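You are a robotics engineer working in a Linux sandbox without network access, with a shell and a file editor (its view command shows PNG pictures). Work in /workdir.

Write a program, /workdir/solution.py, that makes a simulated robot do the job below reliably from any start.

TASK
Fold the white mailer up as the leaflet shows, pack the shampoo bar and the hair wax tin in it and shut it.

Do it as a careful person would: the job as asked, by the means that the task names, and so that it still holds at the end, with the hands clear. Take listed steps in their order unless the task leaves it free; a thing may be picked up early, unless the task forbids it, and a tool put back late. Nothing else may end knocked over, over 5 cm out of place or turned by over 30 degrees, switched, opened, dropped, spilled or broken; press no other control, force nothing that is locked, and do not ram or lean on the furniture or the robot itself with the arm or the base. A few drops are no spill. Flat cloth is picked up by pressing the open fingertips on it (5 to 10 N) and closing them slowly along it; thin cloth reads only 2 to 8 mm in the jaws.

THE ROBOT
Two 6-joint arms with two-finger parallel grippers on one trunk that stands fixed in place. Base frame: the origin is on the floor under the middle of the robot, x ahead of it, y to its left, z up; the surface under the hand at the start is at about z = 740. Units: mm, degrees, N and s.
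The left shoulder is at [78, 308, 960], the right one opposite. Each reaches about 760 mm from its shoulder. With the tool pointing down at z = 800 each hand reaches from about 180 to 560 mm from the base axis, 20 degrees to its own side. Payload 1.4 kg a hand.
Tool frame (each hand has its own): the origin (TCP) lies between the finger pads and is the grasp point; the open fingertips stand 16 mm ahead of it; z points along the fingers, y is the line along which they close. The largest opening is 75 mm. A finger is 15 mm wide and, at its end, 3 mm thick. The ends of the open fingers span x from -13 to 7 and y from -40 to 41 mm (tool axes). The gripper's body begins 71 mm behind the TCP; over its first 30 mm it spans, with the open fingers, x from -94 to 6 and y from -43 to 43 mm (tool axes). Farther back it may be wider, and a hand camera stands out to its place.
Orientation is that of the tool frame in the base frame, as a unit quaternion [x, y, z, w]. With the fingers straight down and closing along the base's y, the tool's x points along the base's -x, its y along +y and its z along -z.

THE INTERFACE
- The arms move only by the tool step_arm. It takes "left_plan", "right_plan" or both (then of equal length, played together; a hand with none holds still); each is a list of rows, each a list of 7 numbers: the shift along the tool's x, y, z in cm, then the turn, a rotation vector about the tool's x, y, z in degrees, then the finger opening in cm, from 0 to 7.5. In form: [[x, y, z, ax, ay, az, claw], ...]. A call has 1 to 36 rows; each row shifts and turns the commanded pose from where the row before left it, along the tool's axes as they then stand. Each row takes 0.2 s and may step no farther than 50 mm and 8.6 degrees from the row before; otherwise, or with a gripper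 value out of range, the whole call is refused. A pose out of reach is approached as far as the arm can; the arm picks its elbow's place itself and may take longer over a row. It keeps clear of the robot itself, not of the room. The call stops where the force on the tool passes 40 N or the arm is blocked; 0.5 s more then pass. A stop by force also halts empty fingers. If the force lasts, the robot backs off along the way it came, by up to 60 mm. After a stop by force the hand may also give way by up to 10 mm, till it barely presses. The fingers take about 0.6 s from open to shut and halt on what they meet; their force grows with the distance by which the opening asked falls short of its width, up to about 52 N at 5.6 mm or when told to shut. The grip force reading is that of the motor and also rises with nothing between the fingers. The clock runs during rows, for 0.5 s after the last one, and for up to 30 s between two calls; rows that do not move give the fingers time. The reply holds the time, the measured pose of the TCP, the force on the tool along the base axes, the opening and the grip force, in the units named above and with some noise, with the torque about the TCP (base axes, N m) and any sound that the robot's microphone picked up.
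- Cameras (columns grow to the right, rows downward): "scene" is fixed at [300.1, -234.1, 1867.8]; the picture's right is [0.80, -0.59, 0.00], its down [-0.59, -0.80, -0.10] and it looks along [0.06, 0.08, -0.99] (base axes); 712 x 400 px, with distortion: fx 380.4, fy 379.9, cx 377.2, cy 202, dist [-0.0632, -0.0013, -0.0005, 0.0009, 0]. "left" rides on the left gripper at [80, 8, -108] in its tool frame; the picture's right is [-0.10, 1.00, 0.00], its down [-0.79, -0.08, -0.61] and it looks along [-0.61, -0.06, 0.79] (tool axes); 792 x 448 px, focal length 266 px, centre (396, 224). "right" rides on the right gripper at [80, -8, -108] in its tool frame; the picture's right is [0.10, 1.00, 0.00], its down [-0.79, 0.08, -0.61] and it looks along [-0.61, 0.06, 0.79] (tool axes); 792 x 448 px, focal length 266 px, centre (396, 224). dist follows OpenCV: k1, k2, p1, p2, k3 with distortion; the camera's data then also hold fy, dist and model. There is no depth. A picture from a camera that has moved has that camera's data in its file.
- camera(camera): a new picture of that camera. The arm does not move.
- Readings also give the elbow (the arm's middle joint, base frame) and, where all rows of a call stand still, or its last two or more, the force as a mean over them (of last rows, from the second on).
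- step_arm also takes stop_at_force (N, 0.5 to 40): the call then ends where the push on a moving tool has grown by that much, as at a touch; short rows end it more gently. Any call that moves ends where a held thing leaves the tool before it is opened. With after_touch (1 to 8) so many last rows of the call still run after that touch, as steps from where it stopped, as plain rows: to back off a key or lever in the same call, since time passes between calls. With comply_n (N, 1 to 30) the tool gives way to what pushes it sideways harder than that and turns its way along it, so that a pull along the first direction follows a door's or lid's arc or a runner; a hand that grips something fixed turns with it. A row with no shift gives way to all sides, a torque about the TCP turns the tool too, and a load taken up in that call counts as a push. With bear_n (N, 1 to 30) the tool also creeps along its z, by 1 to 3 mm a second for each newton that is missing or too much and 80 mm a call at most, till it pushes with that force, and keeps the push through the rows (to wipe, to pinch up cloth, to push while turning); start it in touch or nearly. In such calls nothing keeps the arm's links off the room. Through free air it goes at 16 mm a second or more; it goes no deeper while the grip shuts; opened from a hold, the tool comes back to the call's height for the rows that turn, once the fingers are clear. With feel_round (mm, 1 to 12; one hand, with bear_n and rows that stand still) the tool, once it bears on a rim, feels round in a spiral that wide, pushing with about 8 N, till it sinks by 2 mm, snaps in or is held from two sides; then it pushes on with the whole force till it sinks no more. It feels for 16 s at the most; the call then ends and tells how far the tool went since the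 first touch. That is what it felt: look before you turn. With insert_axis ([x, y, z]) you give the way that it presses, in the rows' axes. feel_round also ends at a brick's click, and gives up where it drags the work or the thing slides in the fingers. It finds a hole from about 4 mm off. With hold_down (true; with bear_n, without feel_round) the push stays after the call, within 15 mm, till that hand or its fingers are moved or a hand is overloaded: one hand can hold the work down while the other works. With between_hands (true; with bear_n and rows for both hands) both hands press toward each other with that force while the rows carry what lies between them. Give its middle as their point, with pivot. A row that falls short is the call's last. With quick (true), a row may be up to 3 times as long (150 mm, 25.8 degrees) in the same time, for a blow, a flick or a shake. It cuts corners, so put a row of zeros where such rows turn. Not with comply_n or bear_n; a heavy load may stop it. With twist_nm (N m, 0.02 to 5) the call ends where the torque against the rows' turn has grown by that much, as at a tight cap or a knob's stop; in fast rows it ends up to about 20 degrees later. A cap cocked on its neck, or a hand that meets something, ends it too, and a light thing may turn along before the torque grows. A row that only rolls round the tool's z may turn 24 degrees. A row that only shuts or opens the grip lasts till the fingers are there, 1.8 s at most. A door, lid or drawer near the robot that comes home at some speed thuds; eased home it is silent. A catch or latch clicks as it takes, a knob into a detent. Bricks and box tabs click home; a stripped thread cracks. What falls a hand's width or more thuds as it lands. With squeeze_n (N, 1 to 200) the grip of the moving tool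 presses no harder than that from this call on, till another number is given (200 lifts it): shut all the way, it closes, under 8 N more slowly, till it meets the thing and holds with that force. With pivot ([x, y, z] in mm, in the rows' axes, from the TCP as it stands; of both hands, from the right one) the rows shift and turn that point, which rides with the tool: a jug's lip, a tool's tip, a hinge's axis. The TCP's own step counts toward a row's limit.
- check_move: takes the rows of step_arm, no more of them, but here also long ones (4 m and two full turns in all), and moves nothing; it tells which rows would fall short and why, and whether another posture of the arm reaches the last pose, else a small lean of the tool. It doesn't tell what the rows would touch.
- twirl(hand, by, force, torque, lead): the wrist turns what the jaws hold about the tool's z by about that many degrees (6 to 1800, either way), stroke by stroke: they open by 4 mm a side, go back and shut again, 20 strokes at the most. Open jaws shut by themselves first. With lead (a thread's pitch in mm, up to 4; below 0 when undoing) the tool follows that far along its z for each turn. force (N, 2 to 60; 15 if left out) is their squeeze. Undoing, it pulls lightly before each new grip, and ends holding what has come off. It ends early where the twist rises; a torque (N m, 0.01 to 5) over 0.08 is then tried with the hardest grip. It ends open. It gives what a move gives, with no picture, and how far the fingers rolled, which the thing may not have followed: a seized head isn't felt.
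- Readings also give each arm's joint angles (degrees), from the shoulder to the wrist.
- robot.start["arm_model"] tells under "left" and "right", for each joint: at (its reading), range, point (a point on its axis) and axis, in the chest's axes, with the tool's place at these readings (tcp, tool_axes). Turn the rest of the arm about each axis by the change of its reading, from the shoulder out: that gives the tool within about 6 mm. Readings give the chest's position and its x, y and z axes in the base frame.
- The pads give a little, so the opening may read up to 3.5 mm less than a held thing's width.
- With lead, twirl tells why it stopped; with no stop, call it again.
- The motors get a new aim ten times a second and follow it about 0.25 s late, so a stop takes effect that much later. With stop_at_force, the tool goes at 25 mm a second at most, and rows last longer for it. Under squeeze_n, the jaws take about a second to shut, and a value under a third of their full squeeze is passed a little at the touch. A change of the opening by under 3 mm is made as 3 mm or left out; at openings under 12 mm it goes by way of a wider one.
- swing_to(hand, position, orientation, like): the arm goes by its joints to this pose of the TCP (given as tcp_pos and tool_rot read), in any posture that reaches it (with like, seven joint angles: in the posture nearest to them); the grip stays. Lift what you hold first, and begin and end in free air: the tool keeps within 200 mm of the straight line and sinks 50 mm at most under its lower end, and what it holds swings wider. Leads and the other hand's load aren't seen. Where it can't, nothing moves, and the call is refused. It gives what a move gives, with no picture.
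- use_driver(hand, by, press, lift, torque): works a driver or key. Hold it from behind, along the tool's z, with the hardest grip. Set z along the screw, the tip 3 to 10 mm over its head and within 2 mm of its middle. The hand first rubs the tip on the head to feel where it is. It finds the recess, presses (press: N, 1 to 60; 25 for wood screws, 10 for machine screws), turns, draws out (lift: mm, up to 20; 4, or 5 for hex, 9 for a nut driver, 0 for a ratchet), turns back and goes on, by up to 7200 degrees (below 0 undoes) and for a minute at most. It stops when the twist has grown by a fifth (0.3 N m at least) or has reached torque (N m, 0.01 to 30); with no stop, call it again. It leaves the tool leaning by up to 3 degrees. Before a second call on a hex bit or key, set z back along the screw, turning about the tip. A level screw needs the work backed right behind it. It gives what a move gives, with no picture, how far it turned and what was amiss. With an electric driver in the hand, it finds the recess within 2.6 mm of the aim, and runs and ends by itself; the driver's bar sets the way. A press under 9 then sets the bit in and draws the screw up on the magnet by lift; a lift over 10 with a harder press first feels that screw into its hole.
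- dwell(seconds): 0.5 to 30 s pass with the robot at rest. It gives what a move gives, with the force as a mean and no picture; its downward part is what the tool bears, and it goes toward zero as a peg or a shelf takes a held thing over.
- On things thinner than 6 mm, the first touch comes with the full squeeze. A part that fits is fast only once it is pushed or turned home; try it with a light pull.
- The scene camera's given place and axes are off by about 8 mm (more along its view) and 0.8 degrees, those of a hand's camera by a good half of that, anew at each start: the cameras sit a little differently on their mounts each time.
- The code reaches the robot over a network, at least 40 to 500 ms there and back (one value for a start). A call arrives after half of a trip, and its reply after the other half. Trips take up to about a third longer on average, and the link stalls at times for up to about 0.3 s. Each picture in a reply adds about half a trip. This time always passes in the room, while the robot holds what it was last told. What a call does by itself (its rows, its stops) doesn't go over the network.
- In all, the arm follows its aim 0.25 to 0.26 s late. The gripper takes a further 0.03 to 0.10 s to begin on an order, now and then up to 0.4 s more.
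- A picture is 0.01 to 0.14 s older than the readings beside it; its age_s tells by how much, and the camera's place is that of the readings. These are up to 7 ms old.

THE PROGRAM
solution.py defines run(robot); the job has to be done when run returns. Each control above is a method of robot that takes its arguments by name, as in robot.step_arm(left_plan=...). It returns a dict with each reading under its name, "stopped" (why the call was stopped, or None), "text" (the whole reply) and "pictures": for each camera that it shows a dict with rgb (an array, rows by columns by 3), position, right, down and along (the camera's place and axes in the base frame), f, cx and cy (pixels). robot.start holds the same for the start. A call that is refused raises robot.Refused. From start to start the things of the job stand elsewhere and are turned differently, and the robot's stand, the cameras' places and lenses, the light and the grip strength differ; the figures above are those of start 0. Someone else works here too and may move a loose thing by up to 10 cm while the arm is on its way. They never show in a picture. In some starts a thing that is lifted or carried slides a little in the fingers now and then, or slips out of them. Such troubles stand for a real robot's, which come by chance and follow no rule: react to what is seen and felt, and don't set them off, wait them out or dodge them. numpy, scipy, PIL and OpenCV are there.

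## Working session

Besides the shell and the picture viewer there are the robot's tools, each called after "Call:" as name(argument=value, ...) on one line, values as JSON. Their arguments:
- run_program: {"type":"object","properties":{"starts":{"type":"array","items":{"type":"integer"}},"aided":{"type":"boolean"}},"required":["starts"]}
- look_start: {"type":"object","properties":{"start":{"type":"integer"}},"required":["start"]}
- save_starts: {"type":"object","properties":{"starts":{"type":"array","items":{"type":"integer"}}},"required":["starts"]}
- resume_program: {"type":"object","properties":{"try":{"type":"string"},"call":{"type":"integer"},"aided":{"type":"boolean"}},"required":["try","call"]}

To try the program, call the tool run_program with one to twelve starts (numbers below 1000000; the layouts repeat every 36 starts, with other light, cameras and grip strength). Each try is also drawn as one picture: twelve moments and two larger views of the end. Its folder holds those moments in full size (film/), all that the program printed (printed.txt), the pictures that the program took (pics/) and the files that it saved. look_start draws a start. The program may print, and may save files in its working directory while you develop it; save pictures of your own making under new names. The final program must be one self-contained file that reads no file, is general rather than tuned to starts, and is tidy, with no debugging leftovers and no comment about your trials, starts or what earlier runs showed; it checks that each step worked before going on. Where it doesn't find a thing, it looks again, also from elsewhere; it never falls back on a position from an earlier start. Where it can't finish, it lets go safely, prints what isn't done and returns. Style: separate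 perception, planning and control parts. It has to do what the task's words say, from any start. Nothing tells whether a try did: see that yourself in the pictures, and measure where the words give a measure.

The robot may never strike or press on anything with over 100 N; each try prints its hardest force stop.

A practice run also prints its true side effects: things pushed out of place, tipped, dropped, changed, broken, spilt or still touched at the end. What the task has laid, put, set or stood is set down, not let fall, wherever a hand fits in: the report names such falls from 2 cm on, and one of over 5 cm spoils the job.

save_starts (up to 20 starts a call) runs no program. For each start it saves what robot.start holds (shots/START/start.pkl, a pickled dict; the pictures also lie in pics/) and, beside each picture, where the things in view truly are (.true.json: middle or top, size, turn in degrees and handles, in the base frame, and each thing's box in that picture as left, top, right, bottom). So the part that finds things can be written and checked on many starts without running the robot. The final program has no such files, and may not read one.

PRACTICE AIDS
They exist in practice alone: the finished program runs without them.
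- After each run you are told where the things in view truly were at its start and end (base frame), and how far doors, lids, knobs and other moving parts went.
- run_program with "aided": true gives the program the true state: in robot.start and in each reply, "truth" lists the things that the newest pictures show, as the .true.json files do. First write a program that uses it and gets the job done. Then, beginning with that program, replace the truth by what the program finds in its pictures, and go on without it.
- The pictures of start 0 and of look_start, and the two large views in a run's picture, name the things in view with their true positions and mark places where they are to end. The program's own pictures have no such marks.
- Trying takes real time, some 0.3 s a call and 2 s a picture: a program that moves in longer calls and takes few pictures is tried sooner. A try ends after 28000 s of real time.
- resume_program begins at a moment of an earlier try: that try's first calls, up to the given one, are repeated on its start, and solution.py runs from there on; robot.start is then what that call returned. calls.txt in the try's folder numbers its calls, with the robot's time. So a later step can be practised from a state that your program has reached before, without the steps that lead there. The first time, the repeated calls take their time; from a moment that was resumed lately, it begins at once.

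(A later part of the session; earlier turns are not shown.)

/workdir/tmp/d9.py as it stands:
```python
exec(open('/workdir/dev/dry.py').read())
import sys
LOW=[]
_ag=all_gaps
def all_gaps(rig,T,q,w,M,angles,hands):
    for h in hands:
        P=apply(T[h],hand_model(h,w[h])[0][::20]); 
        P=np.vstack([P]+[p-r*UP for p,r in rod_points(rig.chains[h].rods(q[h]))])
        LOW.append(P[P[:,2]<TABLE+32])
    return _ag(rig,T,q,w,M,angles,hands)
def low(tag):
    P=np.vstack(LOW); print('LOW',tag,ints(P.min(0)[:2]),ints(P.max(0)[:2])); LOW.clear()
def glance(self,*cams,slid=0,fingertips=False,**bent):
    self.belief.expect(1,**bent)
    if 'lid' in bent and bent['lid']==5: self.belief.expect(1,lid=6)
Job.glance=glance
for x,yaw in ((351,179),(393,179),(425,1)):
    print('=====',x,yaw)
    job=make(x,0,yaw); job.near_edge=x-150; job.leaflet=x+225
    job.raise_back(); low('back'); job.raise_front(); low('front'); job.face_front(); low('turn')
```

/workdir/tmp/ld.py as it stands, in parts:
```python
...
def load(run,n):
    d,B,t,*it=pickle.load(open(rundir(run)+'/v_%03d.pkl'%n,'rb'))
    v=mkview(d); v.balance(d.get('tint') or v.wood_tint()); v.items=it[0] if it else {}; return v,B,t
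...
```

```bash
cd /workdir && cat dev/z_dev.py dev/y_dev.py dev/dbg.py; cat l.sh dry.sh; cat dev/dry.py
```

```text
_play, _look, _glance, _sight, _attempt = Rig.play, Rig.look, Bench.glance, Job.sight, Job.attempt
def logged_play(rig, paths, *a, **k):
    try:
        return _play(rig, paths, *a, **k)
    except Trouble as t:
        log('   !! STOP', t); raise
    finally:
        M = inv(Mf(rig)); spy = rig.robot; s = ''
        for h in paths:
            r = rig.readings[h]; tip = apply(M @ rig.tool(h), TIP); m = rig.chains[h].margin(r.q)
            s += ' %s%s d%s F%s w%.0f%s' % (h[0], ints(tip), ints(tip - apply(M @ paths[h][-1].pose, TIP)), ints(M[:3, :3] @ r.force), r.opening, ' MARGIN%.0f' % m if m < 4 else '')
        log('%d t%.0f %s%s | %s' % (spy.n, spy.t, caller(), s, changes(spy)))
def logged_look(rig, cam):
    B = rig.belief.copy(); v = _look(rig, cam); spy = rig.robot
    d = {k: a for k, a in v.__dict__.items() if k not in ('shade', 'cool', 'green')}; d['tint'] = rig.tints[cam]; d['rgb'] = np.clip(d['rgb'], 0, 255).astype('uint8')
    pickle.dump((d, B, truth_of(spy), items_of(spy)), open('v_%03d.pkl' % spy.n, 'wb'))
    return v
def logged_glance(self, *cams, **k):
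    spy = self.rig.robot; n = spy.n + 1; fit = None; t = time.process_time()
    try:
        fit = _glance(self, *cams, **k); return fit
    finally:
        log('  G %d-%d %s %s %s %.1fs %s | %s' % (n, spy.n, caller(), ''.join(c[0] for c in cams), '%.2f/%d' % (fit.found.mean() if len(fit.found) else 0, len(fit.found)) if fit else 'FAILED', time.process_time() - t, errors(self.rig), changes(spy)))
        pickle.dump((self.belief, k), open('g_%03d.pkl' % spy.n, 'wb'))
def logged_sight(self, thing, *cams, **k):
    place = _sight(self, thing, *cams, **k); spy = self.rig.robot; t = items_of(spy).get(thing.name.split()[-1])
    log('  S %d %s %s %s %s true %s' % (spy.n, caller(), thing.name.split()[-1], ''.join(c[0] for c in cams), None if place is None else ints(place), t and ints(t)))
    return place
def logged_attempt(self, what, step, creases):
    rig = self.rig; spy = rig.robot; rig.robot = None
    pickle.dump((self, what), open('ck_%d.pkl' % spy.n, 'wb')); rig.robot = spy
    log('==== %d t%.0f %s' % (spy.n, spy.t, what))
    if what == PLAN.get('stop'): raise SystemExit
    if LIMIT[0] < time.time(): log('time limit'); raise SystemExit
    return _attempt(self, what, step, creases)
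_withdraw = Job.break_off
def logged_withdraw(self):
    log('#### TROUBLE', self.rig.robot.n, repr(sys.exc_info()[1])); TROUBLES.append(1)
    if len(TROUBLES) > PLAN.get('troubles', 99): raise SystemExit
    return _withdraw(self)
TROUBLES = []; LIMIT = [time.time() + 1e6]
def hook():
    Rig.play, Rig.look, Bench.glance, Job.sight, Job.attempt, Job.break_off = logged_play, logged_look, logged_glance, logged_sight, logged_attempt, logged_withdraw
PLAN = {}
def run(robot):
    hook(); PLAN.update(json.load(open('/workdir/tmp/plan.json'))); LIMIT[0] = time.time() + 60 * PLAN.get('minutes', 1e4)
    start = os.getcwd().split('start')[-1].split('_')[0]; res = PLAN.get('resume', {}).get(start)
    if res:
        job, first = pickle.load(open(glob.glob('/workdir/runs/%s*/ck_%d.pkl' % tuple(res))[0], 'rb'))
        job.rig.robot = Spy(robot, res[1])
        job.things = {h: BAR if t == BAR.name else TIN for h, t in job.things.items()}
    else:
        job = Job(Rig(Spy(robot))); first = None
    steps = job.steps()
    if first: steps = steps[[s[0] for s in steps].index(first):]
    try:
        for step in steps:
            if step[0] in PLAN.get('skip', []): continue
            if not job.attempt(*step):
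                log('GAVE UP', step[0]); return
        log('DONE', job.rig.robot.t, errors(job.rig)); job.rig.robot.told = {}; log(changes(job.rig.robot))
    except SystemExit:
        log('EXIT')
    except Exception:
        log('CRASH', traceback.format_exc())
Thing.__reduce__ = lambda self: (str, (self.name,))

# ================================================================ DEV HARNESS
import pickle, os, time, glob, json, sys, traceback
LOGF = open('log.txt', 'w') if '/runs/' in os.getcwd() else None
def log(*a):
    print(*a, file=LOGF, flush=True)
np.set_printoptions(suppress=True, precision=1, linewidth=200)
class Spy:
    def __init__(s, robot, n=0):
        s._r = robot; s.n = n; s.start = robot.start; s.Refused = robot.Refused; s.truth = robot.start.get('truth', []); s.t = 0; s.last = robot.start
        s.txt = open('texts.txt', 'w'); s.told = {}; s.known = {}
    def __getattr__(s, name):
        f = getattr(s._r, name)
        def g(**kw):
            r = f(**kw); s.n += 1
            print(s.n, name, {k: (len(v) if k.endswith('plan') else v) for k, v in kw.items()}, '\n', r['text'], file=s.txt, flush=True)
            if r.get('truth'): s.truth = r['truth']
            if 't' in r: s.t = r['t']; s.last = r
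            s.reply = r
            for l in r['text'].split('\n'):
                if 'heard' in l: log('   **', s.n, l)
            return r
        return g
SHORT = {'front wall':'front','back wall':'back','lid':'lid','tuck flap':'tuck'}
for w, c in (('right','R'),('left','L')):
    SHORT.update({w+' outer wall':'outer'+c, w+' wall top':'top'+c, w+' inner wall':'inner'+c, w+' back ear':'backear'+c, w+' front ear':'frontear'+c, w+' lid wing':'wing'+c})
def truth_of(spy):
    ang = {}; box = None
    for t in spy.truth:
        n = t['name'].replace('white mailer', '').strip()
        if n == '': box = (*t['centre'], t['yaw'], t['tilt'])
        elif n in SHORT: ang[SHORT[n]] = t['now']
    return box, ang
def items_of(spy):
    return {t['name'].split()[-1]: (*t['centre'], t['yaw'], t['tilt']) for t in spy.truth if t['name'] in ('shampoo bar', 'hair wax tin')}
def nm(n): return n.replace('frontear', 'fe').replace('backear', 'be')
def ints(v): return '[' + ' '.join('%.0f' % a for a in v) + ']'
def changes(spy):
    """truth that has changed since it was last told"""
    box, ang = truth_of(spy); out = []
    for k, v in [('box', box), *items_of(spy).items()]:
        if v and (k not in spy.told or np.abs(np.subtract(v, spy.told[k])).max() >= 2):
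            spy.told[k] = v; out.append(k + ints(v))
    for k, v in ang.items():
        if abs(v - spy.told.get(k, 0)) >= 2.5:
            spy.told[k] = v; out.append('%s=%.0f' % (nm(k), v))
    return ' '.join(out)
def errors(rig):
    box, ang = truth_of(rig.robot); B = rig.belief; b = B.x[B.BOX]; A = B.angles()
    s = 'B[%.0f %.0f %.0f]' % (*b[:2], wrap(np.degrees(b[5])))
    if box: s += ' err[%.1f %.1f %.1f]' % (b[0] - box[0], b[1] - box[1], wrap(np.degrees(b[5]) - box[3]))
    return s + ' ' + ' '.join('%s=%.0f/%.0f' % (nm(k), A[k], ang[k]) for k in ang if abs(A[k] - ang[k]) > 3.5)
def caller(skip=('move', 'place', 'play', 'travel', 'logged_play', 'logged_glance', 'logged_sight', 'park', 'carry', 'approach')):
    f = sys._getframe(1); names = []
    while f and len(names) < 1:
        if f.f_code.co_name not in skip: names.append('%s:%d' % (f.f_code.co_name, f.f_lineno))
        f = f.f_back
    return names[0]
def Mf(rig): return rig.belief.frame()
from scipy.spatial import ConvexHull, cKDTree
def hull_points(H, step=2.5):
    c = ConvexHull(H); P = []
    for t in H[c.simplices]:
        n = int(max(np.linalg.norm(t - np.roll(t, 1, 0), axis=1)) / step) + 1
        i, j = np.mgrid[:n + 1, :n + 1]; k = i + j <= n
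        P.append(t[0] + np.outer(i[k] / n, t[1] - t[0]) + np.outer(j[k] / n, t[2] - t[0]))
    P = np.vstack(P); return P[np.unique(np.round(P / (step * 0.7)), axis=0, return_index=True)[1]], c.equations
_HC = {}
def hand_model(h, w):
    k = (h, round(w))
    if k not in _HC:
        parts = [hull_points(H) for H in hand_hulls(h, w)]
        P = np.vstack([p for p, _ in parts]); _HC[k] = (P, np.concatenate([[i] * len(p) for i, (p, _) in enumerate(parts)]), cKDTree(P), [e for _, e in parts])
    return _HC[k]
PARTS = ['f%d' % i for i in range(5)] * 2 + ['body', 'wrist', 'stalk', 'cam']
def hand_dist(h, T, w, X):
    P, part, tree, EQ = hand_model(h, w)
    Y = apply(inv(T), X); d, j = tree.query(Y)
    near = np.nonzero(d < 25)[0]
    if len(near):
        ins = np.min([(Y[near] @ E[:, :3].T + E[:, 3]).max(1) for E in EQ], 0)
        d[near] = np.where(ins < 0, ins, d[near])
    i = d.argmin()
    return d[i], PARTS[part[j[i]]], i
def hands_gap(TL, wl, TR, wr):
    P, part = hand_model('right', wr)[:2]
    d, a, i = hand_dist('left', TL, wl, apply(TR, P[::5]))
    return '%.0f %s-%s' % (d, a, PARTS[part[::5][i]])
_G = {n: (lambda g: g[inside(PANELS[n][3], g)])(np.mgrid[-214:215:2.5, -113:267:2.5].reshape(2, -1).T) for n in NAMES}
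_G = {n: np.vstack([np.c_[g, np.zeros(len(g))], EDGE_AT[EDGE_PANEL == i]]) for i, (n, g) in enumerate(_G.items())}
def box_gaps(h, T, w, angles, limit=12):
    """T in the mailer frame with z=0 on the table"""
    out = []; PP = panel_poses(angles)
    for n in NAMES:
        d, a, i = hand_dist(h, T, w, apply(PP[n], _G[n]) + [0, 0, 1.5])
        if d - 1.5 < limit: out.append('%s:%s %.0f' % (n, a, d - 1.5))
    P, part = hand_model(h, w)[:2]; z = apply(T, P)[:, 2]; k = part >= 10
    if z[k].min() < 25: out.append('table:%s %.0f' % (PARTS[part[k][z[k].argmin()]], z[k].min()))
    return ' | '.join(out)
def draw(B,view,s=1,hands=True,pts=False,flip=True):
    img=cv2.resize(np.clip(view.rgb[:,:,::-1],0,255).astype('uint8'),None,fx=s,fy=s,interpolation=cv2.INTER_CUBIC)
    Tc=B.camera(view)
    def line(a,b,col):
        if a[2]>20 and b[2]>20:
            u=np.clip((view.pixels(np.array([a,b]))+0.5)*s-0.5,-9000,9000)
            cv2.line(img,tuple((u[0]*16).astype(int).tolist()),tuple((u[1]*16).astype(int).tolist()),col,1,cv2.LINE_AA,4)
    if pts:
        e=Outline(view,Tc,B.box(),B.angles(),B.robot_depth(view,Tc))
        if len(e.uv):
          off,fd=e.match(view,3)
          for u,f,o,g in zip(e.uv,e.core,off,fd):
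            cv2.circle(img,tuple((((u+0.5)*s-0.5)*16).astype(int).tolist()),20,((0,200,0) if f else (255,120,0)) if g and abs(o)<1.5 else (0,0,255),-1,cv2.LINE_AA,4)
    else:
      PP=panel_poses(B.angles())
      for n in NAMES:
        T=inv(Tc)@B.box()@PP[n]; P=np.array([[x,y,0] for x,y in PANELS[n][3]],float)
        P[:,2]=1.5*np.sign(inv(T)[2,3]); Y=apply(T,P)
        for a,b in zip(Y,np.roll(Y,-1,0)): line(a,b,(0,0,255))
    if hands:
      for h,r in view.readings.items():
        T=inv(Tc)@B.tool(h,r.pose,r.q)
        for H in hand_hulls(h,r.opening)[:None if h!=view.name else 11]:
            Y=apply(T,H)
            if (Y[:,2]>15).all():
                hull=cv2.convexHull((((view.pixels(Y)+0.5)*s-0.5)*16).astype(np.int32)); cv2.polylines(img,[hull],True,(0,255,255),1,cv2.LINE_AA,4)
    return img[::-1,::-1].copy() if flip and view.name!='scene' else img
def tile(ims,f='tmp/a.png',cols=2,w=1584):
    ims=[cv2.resize(i,(ims[0].shape[1],ims[0].shape[0])) for i in ims]
    while len(ims)%cols: ims.append(np.zeros_like(ims[0]))
    im=np.vstack([np.hstack(ims[i:i+cols]) for i in range(0,len(ims),cols)])
    s=min(1,w/im.shape[1]); cv2.imwrite(f,cv2.resize(im,None,fx=s,fy=s,interpolation=cv2.INTER_AREA))
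#!/bin/sh
# l.sh RUN_startS from to : part of a log
awk -v a=${2:-0} -v b=${3:-9999} '{n=$1; if($1=="G"||$1=="S"||$1=="===="||$1=="**") n=$2+0; else if($1=="####") n=$3+0; else if ($1 !~ /^[0-9]+$/) n=last; last=n; if(n>=a&&n<=b) print}' /workdir/runs/$1/log.txt | sed 's/-0\([] ]\)/0\1/g; s/ | $//; s/[a-z_]*\(:[0-9]*\)/&/'
#!/bin/sh
# builds an empty program under another name for dry runs, leaves solution.py alone
cd /workdir; mkdir -p tmp/dry; cat dev/head.py dev/a_geom.py dev/b_percept.py dev/b_survey.py dev/c_plan.py dev/d_control.py dev/e_job.py dev/dbg.py dev/y_dev.py dev/z_dev.py dev/e0.py dev/tail.py > tmp/dry/solution.py; python3 "$@"
"""Kinematic dry run: prints the smallest joint margin and gaps for every play."""
import sys, pickle; sys.path.insert(0, '/workdir/tmp/dry')
import solution as S
from solution import *
def seg(P, a, b):
    d = b - a; u = np.clip((P - a) @ d / (d @ d), 0, 1)
    return np.linalg.norm(P - a - u[:, None] * d, axis=1)
def rod_points(rods): return [(a + np.linspace(0, 1, 12)[:, None] * (b - a), r) for a, b, r in rods]
_G2 = {n: np.vstack([g[::5], EDGE_AT[EDGE_PANEL == NAMES.index(n)]]) for n, g in S._G.items()}
def all_gaps(rig, T, q, w, M, angles, hands):
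    out = {}
    PP = panel_poses(angles); pts = {n: apply(M, apply(PP[n], _G2[n]) + [0, 0, 1.5]) for n in NAMES}
    rods = {h: rig.chains[h].rods(q[h]) for h in HANDS}
    cloud = {h: apply(T[h], hand_model(h, w[h])[0][::6]) for h in HANDS}
    for h in hands:
        c = h[0] + ':'
        for n, P in pts.items():
            if np.linalg.norm(P - apply(T[h], [-20, 0, -80]), axis=1).min() < 150:
                d, a, i = hand_dist(h, T[h], w[h], P); out[c + a + '-' + n] = d - 1.5
            out[c + 'rod-' + n] = min((seg(P, a, b) - r).min() for a, b, r in rods[h]) - 1.5
        part = hand_model(h, w[h])[1][::6]
        out[c + 'body-table'] = cloud[h][part >= 10, 2].min() - TABLE
        box = lambda P: np.linalg.norm(np.maximum(0, np.c_[P[:, 0] - 175, 795 - P[:, 2], P[:, 2] - 925]), axis=1).min()
        out[c + 'beam'] = min([box(cloud[h])] + [box(P) - r for P, r in rod_points(rods[h])]) - 5
    if np.linalg.norm(T['left'][:3, 3] - T['right'][:3, 3]) < 420:
        d, a, i = hand_dist('left', T['left'], w['left'], cloud['right']); out['HANDS ' + a + '-' + PARTS[hand_model('right', w['right'])[1][::6][i]]] = d - 10
        out['RODS'] = min([(seg(cloud[o], a, b) - r).min() for h, o in (HANDS, HANDS[::-1]) for a, b, r in rods[h]] + [(seg(P, a, b) - r - r2).min() for a, b, r in rods['left'] for P, r2 in rod_points(rods['right'])]) - 10
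    return out
_aim = Stroke.aim
def aim2(self, angle, moment=0.0):
    a = _aim(self, angle, moment); a.state = self.state(angle); return a
Stroke.aim = aim2
_within = Aim.within
def within2(self, T):
    a = _within(self, T)
    if hasattr(self, 'state'): a.state = self.state
    return a
Aim.within = within2
HOLD = ['r']
class Fake:
    n = 0; t = 0
    def __init__(s, start): s.start = start; s.truth = []
    def dwell(s, **k): pass
class DryRig(Rig):
    limit = 6; quiet = False
    def tool(self, h):
        return self.arms[h].aim.pose if self.arms[h].aim else Rig.tool(self, h)
    def wait(self, s): pass
    def place(self, hand, *aims, within=1.0, **o): return self.move(hand, *aims, **o)
    def play(self, paths, step=20, swing=6, **o):
        import inspect
        names = [f.function for f in inspect.stack()[1:9] if f.function not in ('move', 'place', 'play', 'travel', 'approach', 'carry', 'park')]
        line = [f.lineno for f in inspect.stack()[1:9] if f.function not in ('move', 'place', 'play', 'travel', 'approach', 'carry', 'park')][0]
        M = Mf(self); worst = {}; mar = (999,)
        for k, goals in enumerate(zip(*paths.values())):
            begin = {h: self.arms[h].aim for h in paths}
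            n = max(1, int(max(max(apart(begin[h].pose, g.pose)[0] / 20, apart(begin[h].pose, g.pose)[1] / 10) for h, g in zip(paths, goals))))
            for i in range(n):
                st = self.belief.angles()
                for h, g in zip(paths, goals):
                    a = begin[h].toward(g, (i + 1) / n); c = self.chains[h]
                    q, short = c.solve(a.pose, self.arms[h].q); self.arms[h].q = q; self.arms[h].aim = a
                    qc = q + c.jacobian(q).T @ a.load / Arm.STIFFNESS
                    m = np.degrees(np.minimum(qc - c.limits[:, 0], c.limits[:, 1] - qc)); mar = min(mar, (m.min() - short, h[0], int(m.argmin()) + 1, k))
                    if hasattr(g, 'state'):
                        s0 = getattr(begin[h], 'state', g.state)
                        st.update({p: s0.get(p, v) + (v - s0.get(p, v)) * (i + 1) / n for p, v in g.state.items()})
                        if i == n - 1: a.state = g.state
                if not self.quiet:
                    G = all_gaps(self, {h: self.arms[h].aim.pose for h in HANDS}, {h: self.arms[h].q for h in HANDS}, {h: self.arms[h].aim.opening for h in HANDS}, M, st, HANDS if any(hasattr(g, 'state') for g in goals) else paths)
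                    for key, d in G.items():
                        if d < self.limit and d < worst.get(key, (99,))[0]: worst[key] = (d, k)
        self.worst_margin = min(getattr(self, 'worst_margin', (999,)), (*mar, names[0] + ':%d' % line))
        if not self.quiet:
            txt = ' '.join('%s %.0f@%d' % (key, *v) for key, v in sorted(worst.items(), key=lambda kv: kv[1]) if not ('f0' in key and v[0] > -3.5) and not (key[2:4] in ('f1','f2','f4') and key[0] == HOLD[0] and key.endswith(('earR', 'front'))))
            if txt or mar[0] < 15: print('%-22s' % ('/'.join(names[:2][::-1]) + ':%d' % line), 'margin %.0f %s j%d@%d |' % mar, txt)
        return True
def make(x, y, yaw, start=26, **angles):
    rig = DryRig(Fake(pickle.load(open('/workdir/shots/%d/start.pkl' % start, 'rb'))))
    rig.belief.move_box(level_pose(x, y, yaw), 1, 1); rig.belief.expect(1, **angles)
    job = Job(rig); rig.quiet = True; job.park(*HANDS); rig.quiet = False
    return job
S.log = lambda *a, **k: None
def glance(self, *cams, slid=0, fingertips=False, **bent):
    self.belief.expect(1, **bent)
Job.glance = glance
def follow(self, hand, *aims, **k): self.move(hand, *aims)
Job.follow = follow
```

```bash
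cd /workdir && ls runs | tail -12; ./l.sh 077_start15 225 275 | cut -c1-220; sed -n 375,412p dev/b_percept.py >/dev/null; sed -n 108,145p dev/b_percept.py
```

```text
075_start15
075_start18
075_start26
076_start0
077_start0
077_start1
077_start13
077_start15
077_start18
077_start26
077_start29
077_start5
225 t405 line_up_ears:1744 l[-80 13 13] d[0 1 0] F[0 1 -1] w3 | feL=91 beL=91
226 t407 release:1343 l[-80 12 12] d[0 0 -1] F[-1 0 0] w30
227 t409 release:1344 l[-81 -16 87] d[-1 0 -1] F[0 0 -2] w30
  G 228-229 line_up_ears:1747 ls 0.94/335 0.2s B[394 2 -90] err[-14.1 -5.5 -0.6] 
230 t416 nudge_back:1735 l[-101 68 99] d[-1 0 2] F[0 -9 2] w1 | back=86
231 t418 nudge_back:1736 l[-170 43 98] d[0 1 1] F[-1 3 0] w1
  G 232-233 nudge_back:1737 ls 0.92/405 0.2s B[394 1 -90] err[-13.5 -5.5 -0.5] 
234 t421 raise_side:1757 l[-239 -17 28] d[-1 -2 0] F[1 1 1] w1
  G 235-235 raise_side:1757 l 0.90/232 0.1s B[394 1 -89] err[-14.5 -5.7 -0.3] 
236 t422 raise_side:1757 l[-239 -15 26] d[-1 0 -2] F[-1 2 -2] w1
237 t426 raise_side:1758 r[49 -51 38] d[2 0 0] F[-3 4 1] w3 | box[407 5 755 -89 7] outerR=4 topR=3
238 t428 get_under:1583 l[-225 -15 8] d[-1 0 1] F[-1 0 1] w1
239 t429 get_under:1583 l[-225 -14 8] d[-1 1 1] F[0 -3 1] w1
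240 t430 get_under:1583 l[-224 -14 8] d[0 1 0] F[-2 1 0] w1
241 t431 get_under:1583 l[-224 -14 7] d[0 1 0] F[-1 1 0] w1
242 t433 get_under:1584 l[-194 -14 2] d[-1 1 1] F[-3 2 0] w1
243 t437 raise_side:1760 r[49 -60 26] d[8 -8 -7] F[1 1 19] w3 | box[405 2 742 -89 0] innerL=3 topL=3 outerR=1 outerL=5
  G 244-244 raise_side:1762 l 0.87/238 0.1s B[390 -4 -90] err[-15.5 -6.2 -0.7] 
245 t443 raise_side:1763 l[-77 -15 112] d[3 0 1] F[-1 2 -1] w1 | innerL=6 topL=7 outerL=90
246 t447 roll_over:1787 l[-66 0 60] d[2 0 1] F[-7 -1 7] w62 | topL=47 innerL=13
247 t452 roll_over:1788 l[-71 1 32] d[3 1 1] F[-6 1 -2] w20 | topL=98 innerL=62
248 t455 roll_over:1791 l[-76 2 34] d[-1 2 1] F[-1 3 -3] w13 | topL=76 innerL=95
249 t458 roll_over:1791 l[-79 3 35] d[-1 3 2] F[4 4 -1] w10 | innerL=114 topL=66
250 t459 roll_over:1796 l[-79 2 33] d[1 2 1] F[-3 -1 2] w9 | innerL=109 topL=71
251 t462 roll_over:1797 l[-79 -2 29] d[1 -2 -3] F[-1 -1 13] w9
252 t465 roll_over:1796 l[-79 2 33] d[1 2 1] F[-1 0 1] w9
253 t469 roll_over:1797 l[-80 -6 25] d[0 -6 -7] F[-1 -1 23] w9
254 t474 release:1343 l[-80 2 32] d[0 2 0] F[-1 -1 1] w30 | innerL=106
255 t476 release:1344 l[-80 -35 123] d[0 1 -3] F[0 1 -2] w30
256 t478 press_wall:1807 l[-81 10 74] d[-1 2 2] F[-1 -2 1] w0
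  G 257-257 press_wall:1807 l 0.87/159 0.1s B[390 -5 -90] err[-14.8 -6.5 0.0] topL=81/70 innerL=98/106
258 t480 press_wall:1807 l[-79 7 71] d[0 -1 -1] F[-2 -1 0] w0
259 t481 press_wall:1807 l[-80 10 73] d[-1 2 1] F[2 2 -3] w0
260 t482 press_wall:1807 l[-79 7 73] d[0 -1 1] F[0 1 -1] w0
261 t484 press_wall:1808 l[-79 1 62] d[0 -7 -2] F[-2 1 16] w0
262 t488 let_go:1337 l[-79 6 76] d[1 -2 0] F[-1 1 -1] w0
263 t489 let_go:1338 l[-109 -28 117] d[1 -1 1] F[1 2 -1] w0
264 t494 release:1343 r[40 -50 31] d[5 -2 -2] F[1 0 0] w30 | front=85 innerL=63 topL=52 outerL=52 beL=88
265 t496 release:1344 r[58 -48 112] d[1 0 -1] F[1 -1 -2] w30
266 t499 fold_side:1829 l[-346 -60 178] d[-1 0 -2] F[1 -2 0] w75 r[334 -61 179] d[-1 -1 -1] F[-1 -1 -1] w75
  G 267-269 fold_side:1830 slr 0.76/717 2.7s B[392 -3 -90] err[-14.3 -5.3 -1.0] topL=79/52 innerL=97/63
#### TROUBLE 269 Trouble('the left wall is not locked')
270 t503 withdraw:1294 l[-343 -60 176] d[0 1 -2] F[0 1 2] w75
271 t504 withdraw:1294 l[-343 -60 176] d[0 1 -2] F[0 1 1] w75
272 t506 withdraw:1294 l[-343 -61 207] d[0 0 -1] F[0 0 -1] w75
273 t507 withdraw:1297 l[-344 -60 180] d[0 1 0] F[0 1 1] w75
274 t508 withdraw:1294 r[336 -63 180] d[0 1 1] F[1 2 1] w75
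275 t509 withdraw:1294 r[336 -63 180] d[0 1 1] F[0 1 1] w75
        nearest = np.where(hit, np.minimum(nearest, t), nearest)
    return nearest


class Outline:
    """The mailer's edges as a camera should see them."""

    def __init__(self, view, camera, box, angles, hidden):
        local = panel_poses(angles)
        self.poses = poses = np.array([box @ local[n] for n in NAMES])
        eye = camera[:3, 3]
        R, t = poses[EDGE_PANEL, :3, :3], poses[EDGE_PANEL, :3, 3]
        height = ((eye - poses[:, :3, 3]) * poses[:, :3, 2]).sum(1)
        face = np.sign(height)
        normal = R[:, :, 2] * face[EDGE_PANEL, None]
        world = np.einsum('nij,nj->ni', R, EDGE_AT) + t + normal * CARD / 2
        out = np.einsum('nij,nj->ni', R, EDGE_OUT)
        ray = world - eye
        distance = np.linalg.norm(ray, axis=1)
        ray /= distance[:, None]
        to_camera = inv(camera)
        seen_at = apply(to_camera, world)
        uv = view.pixels(seen_at)
        tangent = view.pixels(apply(to_camera, world + 0.5 * np.cross(normal, out))) - uv
        n = tangent[:, ::-1] * [1, -1] / (np.linalg.norm(tangent, axis=1, keepdims=True) + 1e-9)
        spread = ((view.pixels(apply(to_camera, world + 0.5 * out)) - uv) * n).sum(1) * 2
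        n *= np.sign(spread)[:, None]
        cut = EDGE_ACROSS < 0
        keep = (seen_at[:, 2] > 25) & view.within(uv) & (np.abs(spread) > 0.12) & ((normal * ray).sum(1) < -0.15)
        keep &= cut | (face[EDGE_ACROSS] != face[EDGE_PANEL])
        keep &= view.sample(hidden, uv) > distance
        k = np.nonzero(keep)[0]
        own = EDGE_PANEL[k]
        lean = (3.0 / np.abs(spread[k]))[:, None] * out[k]
        free = first_panel(poses, eye, world[k] - np.minimum(1, 3 / np.linalg.norm(lean, axis=1))[:, None] * lean, own)
        beyond = first_panel(poses, eye, world[k] + 1.5 * lean, own)
        seen = free > 1 - 2.0 / distance[k]
        core = cut[k] & (-(out[k] * ray[k]).sum(1) * CARD * view.f[0] / distance[k] > 1.2)
```

```bash
cd /workdir && for s in 26 0 1 15 13 18 5 29; do echo "== $s"; grep -n "roll_over" runs/077_start$s/log.txt | tail -20 | awk '{$1="";print}' | cut -c1-150 | tail -8; grep "heard" runs/077_start$s/log.txt; done
```

```text
== 26
 t565 roll_over:1787 r[67 -2 58] d[-1 -2 0] F[7 -2 3] w62 | topR=47 innerR=13
 t570 roll_over:1788 r[73 -0 31] d[-2 -0 -0] F[7 -1 0] w21 | innerR=60 topR=99
 t573 roll_over:1791 r[77 0 34] d[3 0 0] F[2 1 -1] w14 | topR=78 innerR=91 feR=91 beR=90
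 t576 roll_over:1791 r[79 0 34] d[1 0 2] F[-2 3 1] w10 | innerR=110 topR=69
 t577 roll_over:1796 r[81 -0 33] d[1 -0 1] F[3 -2 2] w9 | innerR=105 topR=75
 t580 roll_over:1797 r[80 -4 30] d[0 -4 -2] F[1 -1 13] w9 |
 t583 roll_over:1796 r[81 0 33] d[1 0 1] F[0 -1 2] w9 |
 t587 roll_over:1797 r[81 -9 25] d[1 -9 -7] F[-1 1 22] w9 | innerR=100 topR=80
   ** 232 heard: click
   ** 299 heard: click
== 0
 t529 roll_over:1787 r[66 -2 58] d[-2 -2 -1] F[6 -3 5] w62 | topR=48 innerR=13
 t534 roll_over:1788 r[71 0 30] d[-3 0 -1] F[8 -3 2] w21 | innerR=60 topR=99
 t537 roll_over:1791 r[75 1 33] d[1 1 0] F[-1 7 -4] w14 | innerR=92 topR=78 feR=89
 t540 roll_over:1791 r[77 1 34] d[-1 1 1] F[-1 2 0] w11 | innerR=111 topR=67
 t542 roll_over:1796 r[79 2 33] d[-1 2 1] F[2 -2 1] w10 | innerR=108 topR=70
 t544 roll_over:1797 r[80 -2 25] d[0 -2 -7] F[-1 2 9] w10 |
 t547 roll_over:1796 r[79 0 26] d[-1 0 -6] F[1 -2 0] w9 |
 t551 roll_over:1797 r[83 -6 20] d[3 -6 -12] F[-1 1 18] w9 | innerR=100 topR=80
   ** 225 heard: click
   ** 290 heard: click
== 1
 t435 roll_over:1796 l[-79 2 33] d[1 2 1] F[-1 0 1] w9 | innerL=108 topL=73
 t438 roll_over:1797 l[-80 -1 28] d[-0 -1 -4] F[-1 1 10] w9 | innerL=100 topL=81 back=88
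 t554 roll_over:1787 r[67 -1 58] d[-1 -1 -0] F[6 1 4] w62 | topR=48 innerR=13
 t558 roll_over:1788 r[72 0 31] d[-3 0 -0] F[7 -2 -0] w21 | innerR=60 topR=99
 t562 roll_over:1791 r[76 1 34] d[1 1 0] F[1 0 4] w15 | topR=81 innerR=87
 t564 roll_over:1791 r[78 1 35] d[1 1 2] F[0 1 2] w11 | topR=70 innerR=108 feR=90 beR=90
 t566 roll_over:1796 r[80 1 34] d[0 1 2] F[2 -0 1] w9 |
 t569 roll_over:1797 r[81 -2 27] d[1 -2 -5] F[-0 1 10] w10 | innerR=100 topR=80
   ** 255 heard: click
   ** 319 heard: click
== 15
 t659 roll_over:1797 l[-87 -5 19] d[-7 -5 -13] F[0 3 20] w0 | beL=78 feL=86 outerL=21
 t761 roll_over:1787 l[-51 -6 75] d[17 -6 16] F[-2 -2 8] w62 | feL=98 innerL=79 outerL=0 topL=51
 t766 roll_over:1788 l[-41 1 41] d[33 1 10] F[-3 -3 1] w20 | outerL=13 innerL=59 topL=48
 t769 roll_over:1791 l[-56 4 41] d[19 4 8] F[6 4 -2] w0 |
 t771 roll_over:1796 l[-79 3 34] d[1 3 2] F[-2 -1 1] w0 | feL=83 beL=86
 t774 roll_over:1797 l[-94 -18 12] d[-14 -18 -20] F[0 2 6] w0 | feL=9 outerL=3
 t776 roll_over:1796 l[-84 -3 27] d[-4 -3 -5] F[0 0 -1] w0 | feL=12
 t781 roll_over:1797 l[-95 -25 4] d[-15 -25 -28] F[2 6 12] w0 | feL=6
== 13
 t501 roll_over:1797 l[-80 -6 20] d[-0 -6 -12] F[2 3 8] w9 | innerL=99 topL=81
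 t637 roll_over:1787 r[67 -3 58] d[-1 -3 -0] F[6 -3 4] w62 | topR=47 innerR=13
 t647 roll_over:1788 l[-43 -57 29] d[-4 -5 -4] F[-1 0 21] w2 | innerR=60 topR=99
 t649 roll_over:1788 r[71 -1 31] d[-3 -1 -0] F[8 -1 0] w21 |
 t652 roll_over:1791 r[75 0 34] d[1 0 1] F[-1 6 -2] w15 | topR=80 innerR=89
 t656 roll_over:1791 r[77 0 35] d[-0 0 2] F[-2 3 -0] w10 | innerR=111 topR=68 feR=90
 t658 roll_over:1796 r[79 0 34] d[-1 0 2] F[2 -2 2] w9 | innerR=105 topR=75
 t661 roll_over:1797 r[80 -2 26] d[-0 -2 -6] F[-0 2 10] w9 | innerR=100 topR=80
   ** 228 heard: click
   ** 290 heard: click
== 18
== 5
 t610 roll_over:1787 r[67 -1 59] d[-1 -1 1] F[4 1 3] w62 | topR=46 innerR=13 outerR=90
 t614 roll_over:1788 r[71 1 31] d[-3 1 -0] F[8 -3 1] w21 | topR=99 innerR=60
 t618 roll_over:1791 r[76 2 34] d[1 2 1] F[4 -0 -3] w15 | topR=82 innerR=86 feR=89 beR=90
 t621 roll_over:1791 r[77 2 35] d[0 2 2] F[-1 1 1] w11 | topR=68 innerR=110
 t622 roll_over:1796 r[79 2 34] d[-1 2 2] F[2 -2 1] w10 | topR=70 innerR=107
 t625 roll_over:1797 r[80 -3 23] d[-0 -3 -9] F[-1 2 8] w11 |
 t628 roll_over:1796 r[80 0 27] d[0 0 -5] F[1 1 -4] w9 |
 t632 roll_over:1797 r[81 -10 14] d[1 -10 -18] F[-3 4 14] w9 | innerR=99 topR=81
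   ** 304 heard: click
   ** 368 heard: click
== 29
 t436 roll_over:1796 l[-81 -2 24] d[-1 -2 -8] F[1 2 -3] w9 | topL=72
 t440 roll_over:1797 l[-83 -10 15] d[-3 -10 -17] F[1 3 15] w9 | innerL=99 topL=82 back=88
 t563 roll_over:1787 r[67 -2 57] d[-1 -2 -1] F[6 -3 3] w62 | topR=49 innerR=13 outerR=90
 t568 roll_over:1788 r[71 -1 30] d[-3 -1 -1] F[7 -3 0] w21 | innerR=60 topR=99
 t571 roll_over:1791 r[74 1 33] d[0 1 0] F[-1 3 0] w16 | topR=83 innerR=85
 t574 roll_over:1791 r[77 0 35] d[-0 0 2] F[-4 6 -1] w10 | topR=70 innerR=109
 t576 roll_over:1796 r[79 1 34] d[-1 1 2] F[3 -1 2] w9 | topR=76 innerR=104
 t578 roll_over:1797 r[80 -1 29] d[0 -1 -3] F[-1 2 10] w9 | innerR=100 topR=80
   ** 254 heard: click
   ** 320 heard: click
```

```bash
cd /workdir && ls runs/077_start26 | grep -v '^[vg]_' | head -40; tail -2 runs/077_start26/log.txt | cut -c1-600; for s in 0 1 13 5 29; do tail -1 runs/077_start$s/log.txt | cut -c1-400; done; grep -n "shut_lid\|press_wall" runs/077_start26/log.txt | cut -c1-200 | head -12; python3 - <<'E'
import json,glob
f=sorted(glob.glob('/workdir/shots/26/pics/*scene*.true.json'))[0]
for t in json.load(open(f))[:20] if isinstance(json.load(open(f)),list) else json.load(open(f)).items(): print(str(t)[:400])
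E
```

```text
calls.txt
ck_0.pkl
ck_121.pkl
ck_159.pkl
ck_172.pkl
ck_23.pkl
ck_240.pkl
ck_307.pkl
ck_342.pkl
ck_374.pkl
ck_421.pkl
ck_455.pkl
ck_59.pkl
ck_84.pkl
film
film.png
log.txt
pics
printed.txt
solution.py
texts.txt
DONE 918.2 B[414 1 -90] topR=81/94 innerR=100/85
topL=82 topR=94 outerL=90 outerR=90 innerL=98 innerR=85 wingR=90 lid=92 front=89 back=91
topR=94 topL=81 outerR=90 outerL=90 innerR=85 wingR=89 innerL=98 lid=92 front=89
topR=94 topL=80 outerR=90 outerL=90 innerR=85 wingR=90 innerL=99 lid=92 front=89 back=91
topL=81 topR=82 outerL=90 innerL=98 outerR=90 innerR=97 lid=92 front=89
topL=80 topR=94 outerL=90 outerR=90 innerL=99 innerR=85 wingR=89 lid=92 front=89 back=91
topL=82 topR=94 outerL=90 outerR=90 innerL=98 wingL=89 innerR=85 lid=92 front=89 tuck=88 back=91
391:456 t850 press_wall:1807 r[79 11 73] d[-1 3 1] F[-0 1 0] w10 | 
392:  G 457-457 press_wall:1807 r 0.89/151 0.1s B[413 1 -90] err[-8.3 7.2 0.2]  | 
393:458 t851 press_wall:1807 r[80 6 70] d[0 -2 -2] F[-0 2 -1] w0 | 
394:459 t852 press_wall:1807 r[79 8 72] d[-0 0 -0] F[-0 2 -0] w0 | 
395:460 t856 press_wall:1808 r[81 -4 57] d[1 -12 -7] F[-0 1 22] w0 | topR=94 innerR=85
396:  G 461-462 shut_lid:1900 ls 0.91/364 0.2s B[413 0 -90] err[-8.0 6.3 0.2] topR=81/94 innerR=100/85 | 
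397:463 t862 shut_lid:1918 l[28 31 157] d[-2 -3 -0] F[-2 -3 0] w75 | 
398:464 t863 shut_lid:1918 l[29 33 157] d[-1 -1 0] F[-1 -2 -1] w75 | 
422:488 t895 shut_lid:1922 l[29 -55 53] d[-1 -2 -2] F[0 1 4] w50 | tuck=88 lid=92
423:489 t896 shut_lid:1923 l[28 -56 52] d[-2 -3 -4] F[-2 -1 9] w50 | 
428:495 t918 shut_lid:1927 l[-340 -84 180] d[-0 -3 0] F[1 -5 -2] w75 r[340 -85 181] d[0 -0 1] F[-1 -2 -0] w75 | 
429:  G 496-498 shut_lid:1929 slr 0.89/505 0.3s B[414 1 -90] topR=81/94 innerR=100/85 | 
('time_s', 0.0)
('things', [{'name': 'white mailer', 'centre': [343.0, -45.0, 741.0], 'size': [166.0, 103.0, 3.0], 'yaw': -167.0, 'tilt': 0, 'foot_top_z': [740.0, 743.0], 'box': [354, 193, 427, 281]}, {'name': 'shampoo bar', 'centre': [443.0, 338.0, 750.0], 'size': [78.0, 52.0, 20.0], 'yaw': 104.0, 'tilt': 0, 'foot_top_z': [740.0, 760.0], 'box': [187, 199, 230, 236]}, {'name': 'white mailer inside', 'top': [344.0
```

```bash
cd /workdir && ./l.sh 077_start18 0 60 | cut -c1-200; cat tmp/ed.py; cat tmp/g3.py; cat tmp/d10.py
```

```text
==== 0 t0 survey the table
1 t2 look_out:1410 l[328 341 181] d[-2 1 1] F[-1 -1 0] w75 r[330 -340 184] d[0 0 4] F[-2 1 0] w75 | box[359 124 741 80 0] bar[252 315 750 -173 0] tin[348 -280 749 -12 0]
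5 t6 calibrate:1431 l[12 53 149] d[-1 -4 -1] F[2 5 -1] w75
  G 6-6 calibrate:1432 l 0.99/206 0.1s B[360 127 80] err[1.5 2.9 0.1] 
7 t9 calibrate:1431 l[9 54 99] d[-2 1 -1] F[-1 -2 1] w75
  G 8-8 calibrate:1432 l 0.85/163 0.1s B[360 127 80] err[1.2 3.0 0.2] 
9 t12 calibrate:1433 l[201 69 182] d[-4 3 2] F[0 3 -1] w75
10 t15 calibrate:1431 r[-50 50 147] d[5 2 -3] F[-3 1 0] w75
  G 11-11 calibrate:1432 r 0.98/183 0.1s B[359 127 80] err[0.2 3.2 0.1] 
12 t18 calibrate:1431 r[-30 36 100] d[-2 -1 0] F[-6 3 -1] w75
  G 13-13 calibrate:1432 r 0.87/180 0.1s B[360 127 80] err[0.9 3.3 0.3] 
14 t21 calibrate:1433 r[-465 -49 175] d[1 1 -5] F[-1 3 -1] w75
16 t22 look_out:1410 l[204 66 180] d[-1 0 0] F[-1 8 -2] w75 r[-466 -49 179] d[0 0 -1] F[0 1 0] w75
  S 19 locate:1450 bar slr [251 316 188] true [252 315 750 -173 0]
20 t24 look_out:1410 l[204 65 179] d[0 -1 -1] F[-1 2 0] w75 r[-466 -50 179] d[-1 0 -1] F[0 0 -1] w75
  S 23 locate:1450 tin slr [350 -279 0] true [348 -280 749 -12 0]
==== 23 t24 make room
24 t26 look_out:1410 l[204 65 179] d[0 -1 -1] F[-1 2 -1] w75 r[-467 -49 179] d[-1 0 -1] F[0 0 -1] w75
  S 27 locate:1450 bar slr [250 316 188] true [252 315 750 -173 0]
28 t28 pick:1467 l[192 46 119] d[0 2 -1] F[-1 3 -1] w75
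  S 29 pick:1468 bar l [255 318 186] true [252 315 750 -173 0]
30 t29 pick:1467 l[176 113 51] d[0 -1 -4] F[-1 5 2] w75 | bar[212 358 750 -171 0]
  S 31 pick:1468 bar l [215 323 10] true [210 360 750 -171 0]
#### TROUBLE 31 Trouble('the shampoo bar is out of reach')
32 t31 withdraw:1294 l[178 113 51] d[1 0 0] F[-1 0 1] w75 | bar[207 363 750 -170 0]
33 t32 withdraw:1294 l[178 113 51] d[1 0 0] F[-1 1 0] w75
34 t33 withdraw:1294 l[185 89 105] d[2 1 0] F[-1 3 -1] w75
35 t35 withdraw:1294 l[185 87 188] d[1 1 1] F[2 -4 0] w75
36 t36 withdraw:1294 l[189 79 246] d[3 0 1] F[1 -3 3] w75
37 t38 withdraw:1297 l[207 64 254] d[2 -1 -1] F[1 -3 2] w75
38 t39 withdraw:1297 l[204 65 181] d[-1 0 1] F[-1 0 1] w75
39 t40 withdraw:1294 r[-467 -49 180] d[-1 0 0] F[1 0 0] w75
40 t41 withdraw:1294 r[-467 -49 180] d[-1 0 0] F[0 0 -1] w75
41 t42 withdraw:1294 r[-467 -47 211] d[-1 3 1] F[0 0 0] w75
42 t43 withdraw:1297 r[-466 -50 183] d[0 -1 3] F[0 1 1] w75
  G 43-45 attempt:1967 slr 0.97/507 0.3s B[359 127 80] err[0.2 2.8 0.2] 
46 t45 look_out:1410 l[205 66 178] d[0 1 -2] F[-1 2 -2] w75 r[-465 -50 179] d[0 0 -1] F[-1 -1 1] w75
  S 49 locate:1450 bar slr [205 363 190] true [207 363 750 -170 0]
50 t47 pick:1467 l[279 81 121] d[1 0 1] F[-4 4 -1] w75
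  S 51 pick:1468 bar l None true [207 363 750 -170 0]
#### TROUBLE 51 Trouble('the shampoo bar is no longer where it was')
52 t48 withdraw:1294 l[280 81 122] d[0 -1 0] F[1 -2 -1] w75
53 t50 withdraw:1294 l[280 81 122] d[1 -1 0] F[-1 -1 0] w75
54 t51 withdraw:1294 l[280 81 151] d[1 0 0] F[-2 1 -2] w75
55 t52 withdraw:1297 l[205 66 179] d[-1 1 -1] F[2 -2 1] w75
56 t54 withdraw:1294 r[-466 -50 178] d[-1 0 -1] F[1 1 -2] w75
57 t54 withdraw:1294 r[-466 -50 178] d[-1 0 -1] F[1 0 0] w75
58 t56 withdraw:1294 r[-467 -49 207] d[-1 1 -2] F[0 0 -1] w75
59 t57 withdraw:1297 r[-467 -53 179] d[-2 -3 -1] F[0 -1 1] w75
  G 60-62 attempt:1967 slr 0.98/504 0.3s B[359 127 80] err[-0.1 2.8 0.3] 
def sub(f,a,b):
    f='/workdir/dev/'+f
    s=open(f).read(); assert s.count(a)==1,(f,a,s.count(a)); open(f,'w').write(s.replace(a,b))
def between(f,a,b,new):
    """replaces from the start of a up to (not including) b"""
    f='/workdir/dev/'+f
    s=open(f).read(); assert s.count(a)==1,(f,a,s.count(a)); i=s.index(a); j=s.index(b,i+1) if b else len(s); open(f,'w').write(s[:i]+new+s[j:])
s=open('/workdir/tmp/g1.py').read()
s=s[:s.index("    R=turn(X,8)")]+'''
    row=[]
    for tilt,y,F,rad in ((8,22,24,44),(8,27,24,39),(8,29,24,38),(5,24,24,39),(3,22,24,39),(0,20,24,39),(8,27,24,35),(5,27,24,38)):
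        R=turn(X,tilt)@job.inside_axes(near)
        Th,qh=cmd(holder,tip_at(R,[x,y,3]).pushing(-F*UP)); st=Stroke('front',rad,x,stroke.axes,{})
        G=[]
        for ang,mom in [(a,150) for a in range(95,152,8)]+[(151,400),(151,600)]:
            TT={holder:Th,pusher:cmd(pusher,st.aim(ang,mom))[0]}; G.append(float(hands_gap(TT['left'],0,TT['right'],0).split()[0]))
        true=inv(M)@M@tip_at(R,[x,y,3]).pose
        row.append('%d/%d(%s)'%(min(G[:-2]),min(G[-2:]),box_gaps(holder,true,0,dict(back=88,lid=6,front=0),1).replace('floor:f0','f')[:40] if run=='075_start26' else ''))
    print(run,ints(M[:2,3]),row)
'''
exec(s)
s=open('/workdir/tmp/d9.py').read(); exec(s[:s.index('for x,yaw in')])
def low(tag):
    if LOW and sum(map(len,LOW)): P=np.vstack(LOW); print('LOW',tag,ints(P.min(0)[:2]),ints(P.max(0)[:2]))
    LOW.clear()
if sys.argv[1]=='A':
    job=make(351,0,179,back=85,lid=-5); job.near_edge=156; job.leaflet=576
    job.raise_front(); low('front'); job.face_front(); low('turn')
else:
  for x in map(float,sys.argv[1:]):
    print('=====',x)
    job=make(x,0,-90,back=86,front=86,lid=-6); job.rig.clicked=True
    ro=Job.roll_over
    Job.roll_over=lambda self,*a:(ro(self,*a),False)[1]
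    for h in HANDS:
        HOLD[0]=OTHER[h][0]; job.fold_side(h); low('side '+h)
    Job.roll_over=ro
```

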